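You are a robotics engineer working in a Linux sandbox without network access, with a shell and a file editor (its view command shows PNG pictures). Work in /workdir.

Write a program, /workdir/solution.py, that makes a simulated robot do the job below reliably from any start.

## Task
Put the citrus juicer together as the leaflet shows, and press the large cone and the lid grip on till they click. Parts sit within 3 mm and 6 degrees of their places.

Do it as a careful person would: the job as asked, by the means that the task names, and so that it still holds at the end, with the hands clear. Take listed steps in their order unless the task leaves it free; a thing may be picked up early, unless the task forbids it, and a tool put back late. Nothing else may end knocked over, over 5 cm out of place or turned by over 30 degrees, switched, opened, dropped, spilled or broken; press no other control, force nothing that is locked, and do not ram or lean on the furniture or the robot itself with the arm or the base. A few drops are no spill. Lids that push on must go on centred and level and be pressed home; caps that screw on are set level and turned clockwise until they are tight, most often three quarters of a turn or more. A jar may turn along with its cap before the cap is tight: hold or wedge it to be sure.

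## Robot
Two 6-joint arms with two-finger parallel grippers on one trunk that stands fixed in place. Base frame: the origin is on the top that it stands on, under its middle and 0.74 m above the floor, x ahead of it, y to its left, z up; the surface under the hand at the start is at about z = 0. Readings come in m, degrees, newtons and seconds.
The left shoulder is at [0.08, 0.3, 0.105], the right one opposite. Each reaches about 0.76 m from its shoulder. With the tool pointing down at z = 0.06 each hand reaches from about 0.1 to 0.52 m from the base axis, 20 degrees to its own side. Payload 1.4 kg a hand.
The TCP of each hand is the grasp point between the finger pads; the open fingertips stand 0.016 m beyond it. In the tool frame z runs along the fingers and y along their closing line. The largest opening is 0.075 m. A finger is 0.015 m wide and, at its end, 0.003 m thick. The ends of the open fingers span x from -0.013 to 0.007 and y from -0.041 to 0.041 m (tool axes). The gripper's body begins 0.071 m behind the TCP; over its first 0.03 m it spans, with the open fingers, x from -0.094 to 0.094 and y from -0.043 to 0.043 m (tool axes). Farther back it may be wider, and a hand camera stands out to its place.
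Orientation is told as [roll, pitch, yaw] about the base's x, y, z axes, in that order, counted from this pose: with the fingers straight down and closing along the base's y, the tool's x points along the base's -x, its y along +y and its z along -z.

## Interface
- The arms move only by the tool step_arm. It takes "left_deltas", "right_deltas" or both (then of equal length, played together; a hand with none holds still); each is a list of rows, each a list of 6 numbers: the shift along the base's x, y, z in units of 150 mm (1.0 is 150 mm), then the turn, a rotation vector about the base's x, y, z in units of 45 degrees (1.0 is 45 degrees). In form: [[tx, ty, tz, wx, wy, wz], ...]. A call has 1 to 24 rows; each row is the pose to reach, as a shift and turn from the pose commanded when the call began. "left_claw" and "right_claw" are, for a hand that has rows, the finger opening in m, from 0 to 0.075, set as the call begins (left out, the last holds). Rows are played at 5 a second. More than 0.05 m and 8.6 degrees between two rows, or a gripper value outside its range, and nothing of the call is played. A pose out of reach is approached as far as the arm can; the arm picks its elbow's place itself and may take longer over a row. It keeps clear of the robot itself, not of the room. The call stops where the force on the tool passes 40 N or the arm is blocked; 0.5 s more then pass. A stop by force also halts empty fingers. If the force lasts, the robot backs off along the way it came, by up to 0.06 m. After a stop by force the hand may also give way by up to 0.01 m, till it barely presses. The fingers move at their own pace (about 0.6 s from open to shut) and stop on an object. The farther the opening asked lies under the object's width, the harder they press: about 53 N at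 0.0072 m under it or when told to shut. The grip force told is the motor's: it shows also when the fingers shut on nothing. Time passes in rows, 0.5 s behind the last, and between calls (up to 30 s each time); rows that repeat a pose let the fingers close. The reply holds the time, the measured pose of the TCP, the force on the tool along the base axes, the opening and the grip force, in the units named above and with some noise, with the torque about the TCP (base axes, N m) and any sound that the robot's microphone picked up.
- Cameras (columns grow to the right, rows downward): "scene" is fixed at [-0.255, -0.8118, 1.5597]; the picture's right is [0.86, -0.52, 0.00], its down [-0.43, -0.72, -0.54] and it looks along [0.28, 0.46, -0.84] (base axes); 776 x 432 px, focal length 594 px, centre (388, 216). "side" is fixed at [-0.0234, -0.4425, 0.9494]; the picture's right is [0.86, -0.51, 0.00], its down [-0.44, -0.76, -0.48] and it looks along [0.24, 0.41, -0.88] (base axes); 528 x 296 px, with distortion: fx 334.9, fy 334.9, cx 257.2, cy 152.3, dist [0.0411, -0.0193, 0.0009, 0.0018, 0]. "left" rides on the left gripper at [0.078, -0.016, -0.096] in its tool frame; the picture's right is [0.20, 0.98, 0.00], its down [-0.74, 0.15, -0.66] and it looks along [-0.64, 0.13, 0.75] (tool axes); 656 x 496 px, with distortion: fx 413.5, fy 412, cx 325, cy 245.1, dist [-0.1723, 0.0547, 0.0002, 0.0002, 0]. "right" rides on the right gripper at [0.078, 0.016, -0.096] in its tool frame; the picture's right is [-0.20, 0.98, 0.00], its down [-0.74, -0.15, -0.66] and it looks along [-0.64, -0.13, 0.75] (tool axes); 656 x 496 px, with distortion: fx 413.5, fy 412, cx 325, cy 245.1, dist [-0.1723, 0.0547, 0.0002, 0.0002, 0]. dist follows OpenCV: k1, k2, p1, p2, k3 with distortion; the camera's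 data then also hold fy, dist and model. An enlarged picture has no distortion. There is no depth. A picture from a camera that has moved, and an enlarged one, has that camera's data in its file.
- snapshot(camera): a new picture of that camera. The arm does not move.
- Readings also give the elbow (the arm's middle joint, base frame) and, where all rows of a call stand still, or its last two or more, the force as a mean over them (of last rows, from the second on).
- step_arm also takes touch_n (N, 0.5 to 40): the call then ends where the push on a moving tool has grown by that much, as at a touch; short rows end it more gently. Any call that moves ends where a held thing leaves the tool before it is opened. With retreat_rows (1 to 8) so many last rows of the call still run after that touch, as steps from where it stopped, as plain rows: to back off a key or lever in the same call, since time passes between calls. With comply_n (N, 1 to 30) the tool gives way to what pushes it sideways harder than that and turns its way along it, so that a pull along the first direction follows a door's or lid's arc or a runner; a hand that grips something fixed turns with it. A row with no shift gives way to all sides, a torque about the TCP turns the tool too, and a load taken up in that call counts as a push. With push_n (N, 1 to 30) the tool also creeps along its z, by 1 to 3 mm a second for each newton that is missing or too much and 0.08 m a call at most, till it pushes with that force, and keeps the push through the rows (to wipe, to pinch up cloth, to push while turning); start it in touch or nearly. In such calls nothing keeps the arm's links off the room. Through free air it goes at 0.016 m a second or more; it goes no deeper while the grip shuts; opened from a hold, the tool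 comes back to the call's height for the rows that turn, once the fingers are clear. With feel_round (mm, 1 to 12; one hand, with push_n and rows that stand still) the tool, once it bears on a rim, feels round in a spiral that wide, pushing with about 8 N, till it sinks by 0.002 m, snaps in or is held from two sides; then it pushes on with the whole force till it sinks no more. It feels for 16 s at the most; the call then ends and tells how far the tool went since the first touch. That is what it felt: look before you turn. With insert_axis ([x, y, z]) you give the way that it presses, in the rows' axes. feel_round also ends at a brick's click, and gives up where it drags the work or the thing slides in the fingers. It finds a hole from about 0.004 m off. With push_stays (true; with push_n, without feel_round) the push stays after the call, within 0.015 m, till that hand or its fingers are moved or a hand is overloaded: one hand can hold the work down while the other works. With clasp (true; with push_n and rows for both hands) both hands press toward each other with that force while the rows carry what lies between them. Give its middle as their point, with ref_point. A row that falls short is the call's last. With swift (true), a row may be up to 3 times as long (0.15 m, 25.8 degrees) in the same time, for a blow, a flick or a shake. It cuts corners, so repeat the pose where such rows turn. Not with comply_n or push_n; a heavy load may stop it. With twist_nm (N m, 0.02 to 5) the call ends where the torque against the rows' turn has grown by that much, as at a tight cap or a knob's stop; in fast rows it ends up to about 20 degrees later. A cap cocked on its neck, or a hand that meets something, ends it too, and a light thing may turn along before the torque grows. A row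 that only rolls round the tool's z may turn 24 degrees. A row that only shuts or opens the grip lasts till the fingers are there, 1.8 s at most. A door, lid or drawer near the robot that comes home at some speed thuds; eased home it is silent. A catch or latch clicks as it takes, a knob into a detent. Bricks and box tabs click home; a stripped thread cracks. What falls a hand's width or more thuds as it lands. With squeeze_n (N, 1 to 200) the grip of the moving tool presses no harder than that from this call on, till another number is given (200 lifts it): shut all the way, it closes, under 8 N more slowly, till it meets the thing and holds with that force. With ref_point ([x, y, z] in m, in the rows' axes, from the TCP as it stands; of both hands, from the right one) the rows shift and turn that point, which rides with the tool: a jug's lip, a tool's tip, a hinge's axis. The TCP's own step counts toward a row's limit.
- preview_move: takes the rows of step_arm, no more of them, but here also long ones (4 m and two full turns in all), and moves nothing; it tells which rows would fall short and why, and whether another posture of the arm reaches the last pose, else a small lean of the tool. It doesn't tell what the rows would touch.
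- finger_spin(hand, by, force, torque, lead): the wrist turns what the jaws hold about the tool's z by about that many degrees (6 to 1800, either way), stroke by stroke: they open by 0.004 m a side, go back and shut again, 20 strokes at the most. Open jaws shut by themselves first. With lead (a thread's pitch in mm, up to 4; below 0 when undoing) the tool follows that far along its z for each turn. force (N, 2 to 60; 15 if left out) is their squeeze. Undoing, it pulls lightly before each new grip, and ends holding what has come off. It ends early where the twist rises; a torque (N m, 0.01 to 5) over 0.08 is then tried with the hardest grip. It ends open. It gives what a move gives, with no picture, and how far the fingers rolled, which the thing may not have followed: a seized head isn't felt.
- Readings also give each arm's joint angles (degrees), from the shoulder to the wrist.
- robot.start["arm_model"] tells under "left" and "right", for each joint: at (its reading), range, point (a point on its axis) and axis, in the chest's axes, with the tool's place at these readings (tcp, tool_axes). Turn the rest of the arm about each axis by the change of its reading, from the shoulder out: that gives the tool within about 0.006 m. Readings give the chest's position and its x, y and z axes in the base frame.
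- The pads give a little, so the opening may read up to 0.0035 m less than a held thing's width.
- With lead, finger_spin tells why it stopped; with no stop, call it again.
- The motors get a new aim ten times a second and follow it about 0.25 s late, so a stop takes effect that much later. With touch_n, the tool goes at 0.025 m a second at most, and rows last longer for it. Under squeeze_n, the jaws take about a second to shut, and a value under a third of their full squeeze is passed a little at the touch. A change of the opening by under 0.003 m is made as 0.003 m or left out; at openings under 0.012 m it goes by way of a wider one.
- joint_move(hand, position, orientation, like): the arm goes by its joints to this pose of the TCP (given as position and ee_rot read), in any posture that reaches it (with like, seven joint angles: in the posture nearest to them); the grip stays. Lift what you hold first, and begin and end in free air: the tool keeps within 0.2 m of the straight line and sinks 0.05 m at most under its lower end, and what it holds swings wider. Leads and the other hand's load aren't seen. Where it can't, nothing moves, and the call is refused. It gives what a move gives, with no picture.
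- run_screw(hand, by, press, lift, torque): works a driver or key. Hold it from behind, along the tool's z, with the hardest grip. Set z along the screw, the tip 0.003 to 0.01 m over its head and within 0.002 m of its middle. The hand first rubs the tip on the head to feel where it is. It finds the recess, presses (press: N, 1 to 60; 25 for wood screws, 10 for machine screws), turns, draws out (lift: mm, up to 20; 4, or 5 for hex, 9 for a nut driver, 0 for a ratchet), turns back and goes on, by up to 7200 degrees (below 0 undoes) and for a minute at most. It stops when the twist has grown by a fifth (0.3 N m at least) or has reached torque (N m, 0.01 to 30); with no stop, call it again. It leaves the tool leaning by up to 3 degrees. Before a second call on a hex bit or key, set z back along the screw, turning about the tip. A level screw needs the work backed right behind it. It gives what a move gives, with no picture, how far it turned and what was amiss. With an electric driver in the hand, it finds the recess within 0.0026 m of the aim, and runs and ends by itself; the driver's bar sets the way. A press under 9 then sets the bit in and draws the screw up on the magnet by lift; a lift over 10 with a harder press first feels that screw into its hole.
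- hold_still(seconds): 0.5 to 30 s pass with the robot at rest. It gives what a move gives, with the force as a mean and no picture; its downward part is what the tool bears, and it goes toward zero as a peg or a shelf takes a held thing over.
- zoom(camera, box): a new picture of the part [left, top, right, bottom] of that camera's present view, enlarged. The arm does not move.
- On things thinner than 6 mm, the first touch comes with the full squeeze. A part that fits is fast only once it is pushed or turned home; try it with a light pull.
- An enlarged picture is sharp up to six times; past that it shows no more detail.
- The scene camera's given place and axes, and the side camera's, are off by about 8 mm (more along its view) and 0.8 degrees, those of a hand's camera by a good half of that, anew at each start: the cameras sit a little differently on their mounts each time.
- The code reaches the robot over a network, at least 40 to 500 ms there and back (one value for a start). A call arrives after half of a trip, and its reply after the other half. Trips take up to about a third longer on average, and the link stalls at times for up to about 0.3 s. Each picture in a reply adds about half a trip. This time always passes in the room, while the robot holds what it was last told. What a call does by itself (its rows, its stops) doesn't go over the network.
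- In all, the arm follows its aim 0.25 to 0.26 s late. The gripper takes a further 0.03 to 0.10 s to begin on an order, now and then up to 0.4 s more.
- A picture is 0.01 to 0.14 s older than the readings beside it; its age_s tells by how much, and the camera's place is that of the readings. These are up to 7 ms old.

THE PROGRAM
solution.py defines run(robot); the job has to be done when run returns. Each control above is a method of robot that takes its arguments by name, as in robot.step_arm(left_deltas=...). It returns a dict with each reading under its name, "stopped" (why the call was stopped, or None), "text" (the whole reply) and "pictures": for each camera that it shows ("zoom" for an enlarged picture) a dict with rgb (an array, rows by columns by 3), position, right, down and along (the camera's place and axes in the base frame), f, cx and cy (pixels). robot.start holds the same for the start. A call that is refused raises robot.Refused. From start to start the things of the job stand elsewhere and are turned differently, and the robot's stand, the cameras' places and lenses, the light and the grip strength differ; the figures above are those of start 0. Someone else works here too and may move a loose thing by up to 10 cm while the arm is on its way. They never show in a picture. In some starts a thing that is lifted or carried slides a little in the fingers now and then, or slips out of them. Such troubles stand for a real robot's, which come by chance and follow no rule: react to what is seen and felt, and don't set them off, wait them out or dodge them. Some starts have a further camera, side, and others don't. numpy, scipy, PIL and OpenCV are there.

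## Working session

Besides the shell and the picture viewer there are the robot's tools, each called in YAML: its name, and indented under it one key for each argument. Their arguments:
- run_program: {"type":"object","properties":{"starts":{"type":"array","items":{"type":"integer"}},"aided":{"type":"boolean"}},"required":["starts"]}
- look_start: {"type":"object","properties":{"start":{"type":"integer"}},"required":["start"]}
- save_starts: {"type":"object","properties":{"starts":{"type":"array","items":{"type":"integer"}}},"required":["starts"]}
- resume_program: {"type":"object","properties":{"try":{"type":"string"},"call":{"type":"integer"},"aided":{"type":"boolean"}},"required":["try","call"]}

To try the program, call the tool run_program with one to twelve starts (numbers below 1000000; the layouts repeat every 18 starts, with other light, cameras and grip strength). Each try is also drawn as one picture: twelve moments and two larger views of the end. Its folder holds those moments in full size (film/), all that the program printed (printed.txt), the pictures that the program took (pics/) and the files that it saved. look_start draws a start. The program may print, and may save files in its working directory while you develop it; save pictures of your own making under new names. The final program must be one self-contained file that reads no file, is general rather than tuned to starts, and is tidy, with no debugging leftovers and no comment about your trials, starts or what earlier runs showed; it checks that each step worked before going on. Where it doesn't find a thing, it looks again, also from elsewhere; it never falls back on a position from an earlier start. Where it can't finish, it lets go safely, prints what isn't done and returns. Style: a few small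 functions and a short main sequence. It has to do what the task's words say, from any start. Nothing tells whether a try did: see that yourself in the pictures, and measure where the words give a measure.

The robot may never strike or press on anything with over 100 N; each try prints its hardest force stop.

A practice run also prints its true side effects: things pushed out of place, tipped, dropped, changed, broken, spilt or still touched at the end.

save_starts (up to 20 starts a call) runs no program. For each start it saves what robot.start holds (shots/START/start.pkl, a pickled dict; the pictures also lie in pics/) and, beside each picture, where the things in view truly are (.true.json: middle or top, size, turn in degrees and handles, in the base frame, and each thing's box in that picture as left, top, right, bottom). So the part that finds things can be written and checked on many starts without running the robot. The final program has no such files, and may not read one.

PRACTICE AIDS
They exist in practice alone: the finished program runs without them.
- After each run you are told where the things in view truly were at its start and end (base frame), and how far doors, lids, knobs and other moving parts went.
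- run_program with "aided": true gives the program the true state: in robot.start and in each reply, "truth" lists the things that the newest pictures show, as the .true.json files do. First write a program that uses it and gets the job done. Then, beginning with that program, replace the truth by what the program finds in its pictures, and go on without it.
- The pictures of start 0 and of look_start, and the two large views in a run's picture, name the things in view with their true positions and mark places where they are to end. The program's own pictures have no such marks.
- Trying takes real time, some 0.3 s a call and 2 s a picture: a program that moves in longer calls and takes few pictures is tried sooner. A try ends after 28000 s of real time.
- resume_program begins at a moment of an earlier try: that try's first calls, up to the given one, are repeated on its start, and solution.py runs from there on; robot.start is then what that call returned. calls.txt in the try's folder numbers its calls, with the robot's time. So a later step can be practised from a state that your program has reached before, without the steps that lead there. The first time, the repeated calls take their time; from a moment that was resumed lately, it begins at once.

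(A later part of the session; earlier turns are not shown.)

```bash
cd /workdir; wc runs/009_start12/out.txt; head -150 runs/009_start12/out.txt | cut -c1-190
```

```text
  423  8747 43156 runs/009_start12/out.txt
== survey  cpu 1
#1 t2 l n9  [396.4 294.5 198. ] F [4.1, 1.3, 2.5] w 74.9   
   p0 l fingers: ok 0.98 n196 inn [-5.4  0.3  9.3] 0.5 sd 6.5 
#3 t6 r n9  [ 395.  -295.   199.4] F [3.3, -0.5, 3.0] w 74.9   
   p1 r fingers: ok 0.99 n196 inn [-2.6 -1.4 -0.3] 0.8 sd 6.5 
== park left cpu 1
#5 t9 l n11 {'left_claw': 0.075} [288.5 379.8 267.6] F [0.8, -0.6, -1.6] w 74.9   ['left hand out of reach, approached as far as the arm can: row 8 (row 8: joint 4 at its end (1 is at the sh
   p2 l fingers: ok 0.97 n196 inn [-0.1 -0.2  0.5] 0.4 sd 0.8 
== park right cpu 1
#7 t12 r n11 {'right_claw': 0.075} [ 290.  -377.7  267.2] F [0.0, 2.0, -2.2] w 74.9   ['right hand out of reach, approached as far as the arm can: row 8 (row 8: joint 4 at its end (1 is at t
   p3 r fingers: ok 0.99 n196 inn [ 0.  -0.1  0. ] 0.4 sd 0.8 
#9 t16 l n8 {'left_claw': 0.075} [202.3 366.1 203.4] F [1.2, -0.6, 2.9] w 74.9   
   p4 l jug: ok 0.54 n426 inn [11.7  6.8  1.5] 3.9 sd 18.9 err [-1.2  1.2  2.3] tilt 2.0/0
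   p4 l collar: ok 0.85 n115 inn [ -2.6 -14.5  -1. ] 1.4 sd 14.9 err [-1.3 -3.4 -7.4] tilt 1.0/0
   p4 l pulp disc: ok 0.78 n206 inn [-5.2 -0.8 -1.9] 2.4 sd 13.2 err [-0.9 -3.  -0.3] tilt 2.1/0
   p4 l large cone: ok 0.82 n148 inn [-4.9  3.   4.9] 2.6 sd 12.3 err [ 3.8 -2.   1. ] tilt 1.1/0
#11 t22 l n17 {'left_claw': 0.075} [201.9 101.4 230.3] F [-0.4, 3.2, -3.7] w 74.9   
   p5 l collar: ok 0.61 n178 inn [-9.  12.6  3.9] 0.6 sd 10.2 err [-2.7 -4.7 -4.1] tilt 0.3/0
   p5 l pulp disc: ok 0.81 n205 inn [-1.7 -1.   0.4] 1.3 sd 4.0 err [-3.2 -2.1 -2.5] tilt 0.5/0
   p5 l motor base: ok 0.75 n226 inn [-4.9  0.5 -5. ] 0.9 sd 11.5 err [-4.6 -1.   2.5] tilt 0.8/0 true [0. 0. 0.]
   p5 l drive shaft: ok 0.72 n113 inn [-3.1 -0.9  1.4] 1.5 sd 11.2 err [-1.2 -2.6 -1.8] tilt 1.0/0 yaw -93.3/-90.0
   p5 l small cone: ok 0.79 n186 inn [-8.3 -3.9  7.1] 0.7 sd 11.5 err [-2.2 -7.4 -5.1] tilt 0.4/0
   p5 l lid: ok 0.50 n463 inn [-2.  -2.1  4.1] 0.5 sd 11.8 err [ 0.2 -2.4 -3.1] tilt 0.5/0
#13 t28 l n11 {'left_claw': 0.075} [302.5  88.3 149.7] F [-0.8, -1.5, 1.3] w 74.9   
   p6 l motor base: ok 0.69 n220 inn [0.5 1.7 0.6] 0.6 sd 3.0 err [-3.3 -0.1 -0.5] tilt 0.0/0 true [0. 0. 0.]
   p7 l motor base: ok 0.76 n224 inn [ 0.   0.2 -0. ] 0.3 sd 1.2 err [-3.3 -0.1 -0.5] tilt 0.0/0 true [0. 0. 0.]
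   p7 l small cone: ok 0.80 n186 inn [-2.7  2.5 -1. ] 0.9 sd 3.1 err [-1.6 -5.4 -1.6] tilt 0.6/0
   p7 l lid: ok 0.44 n400 inn [-0.3  0.8  0.1] 0.2 sd 3.3 err [ 1.5 -1.4 -1.3] tilt 0.5/0
   p7 l lid grip: ok 0.72 n218 inn [-5.3 -1.6 26.7] 1.8 sd 11.1 err [  1.6 -12.4  -5.1] tilt 0.8/0
#16 t35 l n20 {'left_claw': 0.075} [263.7  12.  168. ] F [-1.7, 2.8, -3.1] w 74.9   
   p8 l motor base: ok 0.74 n193 inn [-1.2  0.8 -3.1] 0.3 sd 2.6 err [-2.4  0.6 -0.4] tilt 0.0/0 true [0. 0. 0.]
   p9 l motor base: ok 0.79 n207 inn [-0.   0.7 -2. ] 0.1 sd 0.9 err [-2.4  0.7 -0.4] tilt 0.0/0 true [0. 0. 0.]
   p9 l collar: ok 0.79 n178 inn [ 1.4  2.1 -3. ] 0.2 sd 2.2 err [-2.9  0.5 -1.7] tilt 0.2/0
   p9 l pulp disc: ok 0.74 n204 inn [-0.1  0.2 -1.5] 0.1 sd 1.8 err [-3.7  2.  -0.5] tilt 0.5/0
   p9 l lid grip: ok 0.81 n208 inn [ 3.3 -0.   5.7] 1.1 sd 6.4 err [ 0.3 -4.7 -1.8] tilt 0.6/0
   p10 l socket: ok 0.54 n276 inn [-0.1  0.   0.9] 1.3 sd 0.7  yaw 52.7/-7.0
== park left cpu 8
#20 t42 l n24 {'left_claw': 0.075} [294.4 336.4 265.2] F [1.1, -1.2, -0.1] w 74.9   ['left hand out of reach, approached as far as the arm can: row 18 (row 18: joint 4 at its end (1 is at th
#21 t45 r n9 {'right_claw': 0.075} [ 193.4 -372.9  199.1] F [1.6, -0.1, 2.0] w 74.9   
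   p11 r lid: ok 0.48 n442 inn [-2.8 -3.7 -0.7] 2.9 sd 19.5 err [ 1.7 -1.5 -0.7] tilt 0.4/0
   p11 r lid grip: ok 0.77 n205 inn [ 5.4 -4.4  6.3] 0.8 sd 3.4 err [ 0.1 -3.6 -1.7] tilt 0.5/0
   p11 r strainer: ok 0.78 n283 inn [-5.6  3.   0. ] 0.6 sd 11.0 err [ 0.1 -5.4  1.8] tilt 0.5/0
#23 t49 r n8 {'right_claw': 0.075} [ 178.7 -252.6  203.9] F [0.6, -2.2, 1.7] w 74.9   
   p12 r motor base: ok 0.74 n233 inn [ 3.7  2.3 -4.4] 0.4 sd 5.6 err [-2.9  0.5 -0.5] tilt 0.0/0 true [0. 0. 0.]
   p12 r collar: ok 0.69 n96 inn [ 0.2 -0.5  1.2] 0.9 sd 2.6 err [-3.6  1.1 -1.4] tilt 0.1/0
   p12 r strainer: ok 0.80 n303 inn [ 3.8 -0.   3.2] 0.4 sd 2.3 err [-2.4 -3.1  1.1] tilt 0.3/0
   p12 r pulp disc: ok 0.76 n206 inn [ 0.2 -1.   0.6] 0.4 sd 1.8 err [-3.6  1.4 -0.3] tilt 0.7/0
   p12 r large cone: ok 0.85 n82 inn [ 6.7 -1.2 -0.5] 1.6 sd 4.8 err [-2.7  2.1  0.3] tilt 0.1/0
   p12 r lid: ok 0.52 n473 inn [-0.3 -0.3 -0.2] 0.4 sd 1.6 err [-0.7 -1.7 -0.5] tilt 0.2/0
   p12 r lid grip: ok 0.72 n204 inn [ 0.1 -1.1  3.1] 0.5 sd 1.2 err [-1.9 -1.9 -0.8] tilt 0.2/0
#25 t54 r n12 {'right_claw': 0.075} [232.4 -74.4 176.2] F [-1.1, -3.2, -2.2] w 74.9   
   p13 r motor base: ok 0.77 n221 inn [ 4.   6.2 -5.3] 1.0 sd 3.3 err [-2.8  0.3 -0.5] tilt 0.0/0 true [0. 0. 0.]
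   p13 r collar: ok 0.62 n127 inn [ 0.9  0.9 -0.6] 0.2 sd 1.3 err [-3.   0.7 -1. ] tilt 0.2/0
   p13 r pulp disc: ok 0.77 n206 inn [ 0.3  0.7 -0.5] 0.2 sd 1.2 err [-2.4  1.4 -0.7] tilt 0.7/0
   p13 r large cone: ok 0.87 n148 inn [0.6 0.4 0.8] 0.4 sd 1.5 err [-2.4  2.3 -0. ] tilt 0.0/0
#27 t58 r n12 {'right_claw': 0.075} [230.7 -31.6 151.7] F [0.6, -0.7, 0.8] w 74.9   
   p14 r motor base: ok 0.69 n217 inn [ 0.8  3.2 -2.4] 0.4 sd 2.5 err [-2.8  0.1 -0.5] tilt 0.0/0 true [0. 0. 0.]
   p15 r motor base: ok 0.78 n224 inn [ 0.2  0.8 -2.1] 0.1 sd 1.0 err [-2.8  0.1 -0.5] tilt 0.0/0 true [0. 0. 0.]
   p15 r collar: ok 0.74 n176 inn [0.3 0.5 1.1] 0.3 sd 1.1 err [-3.   0.5 -1.2] tilt 0.2/0
   p15 r pulp disc: ok 0.74 n149 inn [ 0.1  0.2 -0.2] 0.2 sd 1.0 err [-2.5  1.4 -0.8] tilt 0.7/0
   p15 r large cone: ok 0.86 n148 inn [ 1.1 -0.6  1.2] 0.8 sd 1.2 err [-2.4  2.5 -0.4] tilt 0.3/0
   p15 r lid: ok 0.54 n409 inn [-0.   0.2 -0.6] 0.2 sd 1.2 err [-1.  -0.8 -0.3] tilt 0.2/0
#30 t65 r n20 {'right_claw': 0.075} [311.6 -85.2 170.7] F [-3.4, -1.0, -2.3] w 74.9   
   p16 r motor base: ok 0.74 n196 inn [-1.3  1.  -2.7] 0.2 sd 2.2 err [-2.8 -0.  -0.5] tilt 0.0/0 true [0. 0. 0.]
   p17 r motor base: ok 0.81 n215 inn [ 0.   0.7 -1.9] 0.2 sd 0.8 err [-2.8 -0.1 -0.5] tilt 0.0/0 true [0. 0. 0.]
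   p17 r collar: ok 0.65 n117 inn [0.1 0.5 0.1] 0.2 sd 0.8 err [-2.8  0.4 -1.1] tilt 0.3/0
   p17 r pulp disc: ok 0.78 n204 inn [0.4 0.2 0.2] 0.3 sd 1.0 err [-2.4  1.3 -0.8] tilt 0.7/0
   p17 r large cone: ok 0.86 n148 inn [0.1 0.3 0.8] 0.2 sd 1.1 err [-2.3  2.4 -0.3] tilt 0.3/0
   p18 r socket: ok 0.52 n277 inn [-0.1 -0.5  3.4] 0.8 sd 0.6  yaw 52.5/-7.0
== park right cpu 12
#34 t72 r n24 {'right_claw': 0.075} [ 285.9 -350.5  265.6] F [0.7, 0.3, 0.0] w 74.9   ['right hand out of reach, approached as far as the arm can: row 22 (row 22: joint 4 at its end (1 is at
#35 t74 r n6 {'right_claw': 0.075} [ 280.3 -355.5  270.1] F [1.2, 0.4, 1.6] w 74.9   ['right hand out of reach, approached as far as the arm can: row 2 (row 2: joint 4 at its end (1 is at th
#36 t76 l n8 {'left_claw': 0.075} [208.8 317.9 178.4] F [0.4, 2.0, 2.2] w 74.9   
   p19 l jug: ok 0.49 n460 inn [-0.4 -0.5 -3.3] 0.5 sd 2.7 err [-6.2  1.2  3.8] tilt 0.7/0
   p20 l handle: NO 0.38 n19 inn [ 0.1  0.  -0.4] 0.1 sd 1.1  yaw -145.6/-145.0
#39 t82 l n15 {'left_claw': 0.075} [171.5 212.1 196.1] F [1.1, 0.4, 2.9] w 74.9   
   p21 l drive shaft: ok 0.71 n109 inn [-0.5  2.4 -1.8] 0.8 sd 5.1 err [-2.  -0.5  1.4] tilt 1.7/0 yaw -91.4/-90.0
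   p22 l drive shaft: ok 0.72 n108 inn [ 0.1  0.1 -1. ] 0.3 sd 1.9 err [-2.  -0.5  1.7] tilt 1.7/0 yaw -89.8/-90.0
== plan drive shaft 1.16 left tilts 26.4 25.0
== park right cpu 14
#42 t85 r n7 {'right_claw': 0.075} [ 276.2 -363.5  270.3] F [2.0, -0.8, 3.1] w 74.9   ['right hand out of reach, approached as far as the arm can: row 3 (row 3: joint 4 at its end (1 is at t
== pick left drive shaft  cpu 14
#43 t88 l n9 {'left_claw': 0.032} [247.3 162.8 147.6] F [-1.1, -0.8, 1.2] w 31.5   
   p23 l drive shaft: ok 0.79 n110 inn [-0.8 -0.3  1.4] 0.9 sd 2.2 err [-2.1 -0.6  1.1] tilt 1.0/0 yaw -88.7/-90.0
#45 t90 l n2  [249.7 162.9 145.5] F [2.0, -2.5, 2.4] w 31.5   
#46 t91 l n2  [252.  163.6 137.5] F [0.4, 0.4, 0.8] w 31.5   
#47 t92 l n2  [249.9 162.4 142.7] F [-0.1, 0.5, -2.1] w 31.5   
#48 t94 l n2  [250.2 163.3 137.8] F [0.0, -1.6, 0.8] w 31.5   
   p24 l drive shaft: ok 0.76 n109 inn [-0.6 -0.8  0.3] 0.4 sd 1.2 err [-2.1 -0.6  0.9] tilt 0.9/0 yaw -88.4/-90.0
#50 t96 l n4 {'touch_n': 12} [247.9 165.5 111.2] F [3.2, -0.6, 2.3] w 31.5   
   p25 l drive shaft: ok 0.76 n109 inn [-0.9  0.8  0.9] 0.3 sd 1.2 err [-2.3 -0.7  1.1] tilt 0.9/0 yaw -88.1/-90.0
#52 t98 l n2 {'touch_n': 10} [248.6 163.4 102.4] F [0.7, 0.3, 1.3] w 31.5   
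#53 t100 l n2 {'touch_n': 10} [250.  164.3 105.8] F [2.3, -0.5, 2.1] w 31.5   
#54 t101 l n2 {'touch_n': 10} [250.6 163.6 102.3] F [-3.3, 0.6, -2.4] w 31.5   
#55 t102 l n2 {'touch_n': 10} [250.1 163.3 106.4] F [3.7, 0.1, 0.6] w 31.5   
#56 t104 l n5 {'left_claw': 0.0} [249.6 163.1 106.2] F [1.7, -1.2, 1.2] w 11.2   
#57 t106 l n5  [251.9 161.7 152. ] F [-1.4, 1.4, -2.3] w 11.2   
   p26 l drive shaft: ok 0.88 n98 inn [-0.1  0.3  0.1] 0.9 sd 3.0 err [-2.2 -2.   1.1] tilt 1.0/0 yaw -87.2/-89.0
== insert  left drive shaft  cpu 14
#59 t110 l n10  [330.9  -0.9 189.7] F [-2.3, 3.2, -2.7] w 11.2 load [ 0.6  0.3 92.5] [-0.4 -0. ]  
#60 t115 r n19 {'right_claw': 0.075} [ 231.9 -107.8  188.4] F [1.4, 0.9, 2.3] w 74.9   
   p27 r motor base: ok 0.76 n175 inn [ 0.5  2.2 -1.3] 0.1 sd 2.2 err [-2.7 -0.4 -0.5] tilt 0.0/0 true [0. 0. 0.]
   p28 r socket: NO 0.49 n271 inn [ 0.1 -0.2  1.8] 0.8 sd 0.6  yaw 52.5/-7.0
   p29 r drive shaft: ok 0.95 n85 inn [ 0.8 -0.8  0.6] 1.4 sd 2.1 err [-3.1 -1.  -0. ] tilt 1.0/1 true [ 0.   1.  91.5] yaw -68.1/-69.0
   p30 l motor base: ok 0.75 n74 inn [ 0.4 -0.2 -2.6] 0.1 sd 1.6 err [-2.7 -0.4 -0.5] tilt 0.0/0 true [0. 0. 0.]
   p31 l socket: ok 0.63 n194 inn [-0.2 -1.4  2.2] 0.3 sd 0.8  yaw 52.6/-7.0
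   p32 l drive shaft: ok 0.77 n97 inn [-0.  -0.2 -0. ] 0.3 sd 0.6 err [-2.4 -1.   1.2] tilt 0.9/1 true [ 0.   1.  91.5] yaw -68.1/-69.0
#67 t120 l n3  [328.9  -0.3 174.3] F [3.1, -3.7, 2.3] w 11.2 load [-3.7  1.8 76.9] [ 1.  -0.8]  
#68 t121 l n2  [332.2   0.5 175.1] F [2.5, -3.0, 1.6] w 11.2 load [ 1.   2.  77.7] [ 0.1 -0.2]  
#69 t122 l n2  [331.1  -3.4 179.4] F [0.9, 0.6, -4.2] w 11.2 load [ 1.4 -3.1 82.1] [-0.5  0.4]  
#70 t123 l n2  [331.4  -1.7 182.1] F [-2.4, 1.1, -2.3] w 11.2 load [ 0.9 -1.5 84.8] [-0.2  0.5]  
   p33 r motor base: ok 0.73 n174 inn [ 0.   0.9 -1.9] 0.2 sd 0.7 err [-2.7 -0.5 -0.5] tilt 0.0/0 true [0. 0. 0.]
   p34 r socket: NO 0.46 n271 inn [-0.  -0.5  1.6] 0.9 sd 0.6  yaw 52.7/-7.0
   p35 r drive shaft: ok 0.91 n84 inn [ 0.1 -0.1 -0.3] 0.3 sd 1.2 err [-2.2  0.4  0.7] tilt 0.4/0 true [ 0.  -2.  83.5] yaw -67.7/-69.0
   p36 l motor base: ok 0.76 n76 inn [ 1.2  1.2 -1.5] 0.3 sd 1.0 err [-2.7 -0.5 -0.5] tilt 0.0/0 true [0. 0. 0.]
   p37 l socket: ok 0.51 n219 inn [ 0.2 -1.1  2. ] 0.4 sd 0.7  yaw 52.7/-7.0
   p38 l drive shaft: ok 0.76 n97 inn [-0.  -0.2 -0.1] 0.1 sd 0.5 err [-2.6 -0.5  0.9] tilt 0.5/0 true [ 0.  -2.  83.5] yaw -67.8/-69.0
#77 t128 l n2  [328.3  -0.  174.1] F [2.8, -3.5, 2.7] w 11.2 load [-3.3  1.8 76.6] [ 0.4 -0.7]  
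#78 t129 l n2  [331.2  -1.9 176.5] F [-0.4, -3.0, -1.7] w 11.2 load [ 0.7 -1.8 79.1] [-0.1  0.5]  
#79 t131 l n2  [331.  -2. 178.] F [-2.1, 2.4, -2.9] w 11.2 load [ 1.4 -0.9 80.6] [-0.6 -0. ]  
#80 t132 l n2  [330.3  -0.9 177.3] F [-2.7, 1.3, -2.7] w 11.2 load [-0.8 -0.5 79.9] [0.2 0.3]  
#81 t134 l n4 {'touch_n': 8} [330.5  -1.6 164.3] F [2.2, -4.3, 2.7] w 11.2 load [-0.4 -0.3 66.8] [ 0.2 -0.2]  
#82 t136 l n6 {'touch_n': 8} [331.2   0.8 153.6] F [2.4, -3.0, 4.3] w 10.9 load [ 1.2  1.1 56.2] [-0.5  0.4]  
#83 t138 l n4 {'touch_n': 8} [329.3  -1.1 153.5] F [0.4, 0.8, 0.2] w 10.9 load [-0.2 -1.2 56.1] [-0.7  0.6] stopped in row 4 (left hand): the force on the tool changed by as much as was aske
   p39 r motor base: ok 0.73 n170 inn [-0.1  0.4 -1.8] 0.1 sd 0.7 err [-2.8 -0.5 -0.5] tilt 0.0/0 true [0. 0. 0.]
   p40 r socket: NO 0.40 n237 inn [-0.5  0.2 -0.6] 0.6 sd 0.5  yaw 52.7/-7.0
   p41 r drive shaft: ok 0.80 n67 inn [ 0.4 -0.2  0.7] 0.2 sd 1.3 err [-3.8 -1.8  1. ] tilt 0.8/1 true [ 0.   1.  54.5] yaw -67.6/-68.0
   p42 l motor base: ok 0.74 n97 inn [-0.8  0.7 -2.3] 0.5 sd 1.0 err [-2.8 -0.5 -0.5] tilt 0.0/0 true [0. 0. 0.]
   p43 l socket: NO 0.37 n245 inn [-0.1  0.8 -0. ] 0.6 sd 0.6  yaw 52.7/-7.0
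   p44 l drive shaft: ok 0.73 n81 inn [-0.  -0.1 -0. ] 0.1 sd 0.4 err [-2.8 -1.3  1.1] tilt 0.9/1 true [ 0.   1.  54.5] yaw -67.6/-68.0
#90 t144 l n5 {'left_claw': 0.032} [329.8  -0.7 153.2] F [-0.5, 0.0, 0.7] w 31.8   
#91 t146 l n5  [332.7  -0.5 211.6] F [-3.0, 3.4, -4.2] w 31.8   
   p45 r motor base: ok 0.74 n170 inn [-0.1  0.6 -1.5] 0.0 sd 0.6 err [-2.8 -0.5 -0.5] tilt 0.0/0 true [0. 0. 0.]
   p46 r socket: NO 0.41 n238 inn [-0.5  0.3 -0.6] 0.6 sd 0.5  yaw 52.7/-7.0
   p47 r drive shaft: ok 0.81 n112 inn [ 0.2 -0.3  1. ] 0.4 sd 2.8 err [-2.7 -1.   0.8] tilt 0.5/1 true [ 0.   1.  54.5] yaw -67.6/-68.0
   p48 l motor base: ok 0.89 n33 inn [1.7 0.9 0. ] 0.3 sd 1.8 err [-2.8 -0.5 -0.5] tilt 0.0/0 true [0. 0. 0.]
   p49 l socket: NO 0.00 n3 inn [0. 0. 0.] 0.0 sd 0.8  yaw 52.7/-7.0
   p50 l drive shaft: ok 0.69 n96 inn [ 0.5 -0.   0.6] 0.6 sd 1.6 err [-2.3 -0.7  0.7] tilt 0.6/1 true [ 0.   1.  54.5] yaw -67.2/-68.0
== plan jug 1.19 left tilts 34.3 35.0
== park right cpu 19
#98 t155 r n23 {'right_claw': 0.075} [ 269.7 -354.6  266.3] F [-1.9, 1.5, -4.1] w 74.9   ['right hand out of reach, approached as far as the arm can: row 18 (row 18: joint 4 at its end (1 is
== pick left jug  cpu 19
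#99 t160 l n21 {'left_claw': 0.054400000000000004} [273.4 338.7 131.1] F [1.7, -2.3, 2.0] w 53.9   
   p51 l jug: ok 0.50 n350 inn [ 1.  -1.   3.3] 0.7 sd 2.0 err [-4.9  1.1  2.7] tilt 0.6/0
#101 t163 l n3  [275.6 340.2 115.2] F [-0.3, -1.3, 2.3] w 53.9   
#102 t164 l n2  [277.5 337.1 120.8] F [1.7, 1.3, 2.2] w 53.9   
#103 t165 l n2  [277.  340.5 114.5] F [-2.0, -0.9, -2.9] w 53.9   
#104 t167 l n2  [277.4 336.8 121.8] F [-0.3, 0.9, -2.4] w 53.9   
   p52 l jug: ok 0.46 n356 inn [-1.  -0.2  1.5] 0.3 sd 1.4 err [-4.5  1.   2.4] tilt 0.6/0
#106 t171 l n6 {'touch_n': 12} [273.1 340.   65.1] F [0.1, -0.2, 2.1] w 53.9   
```

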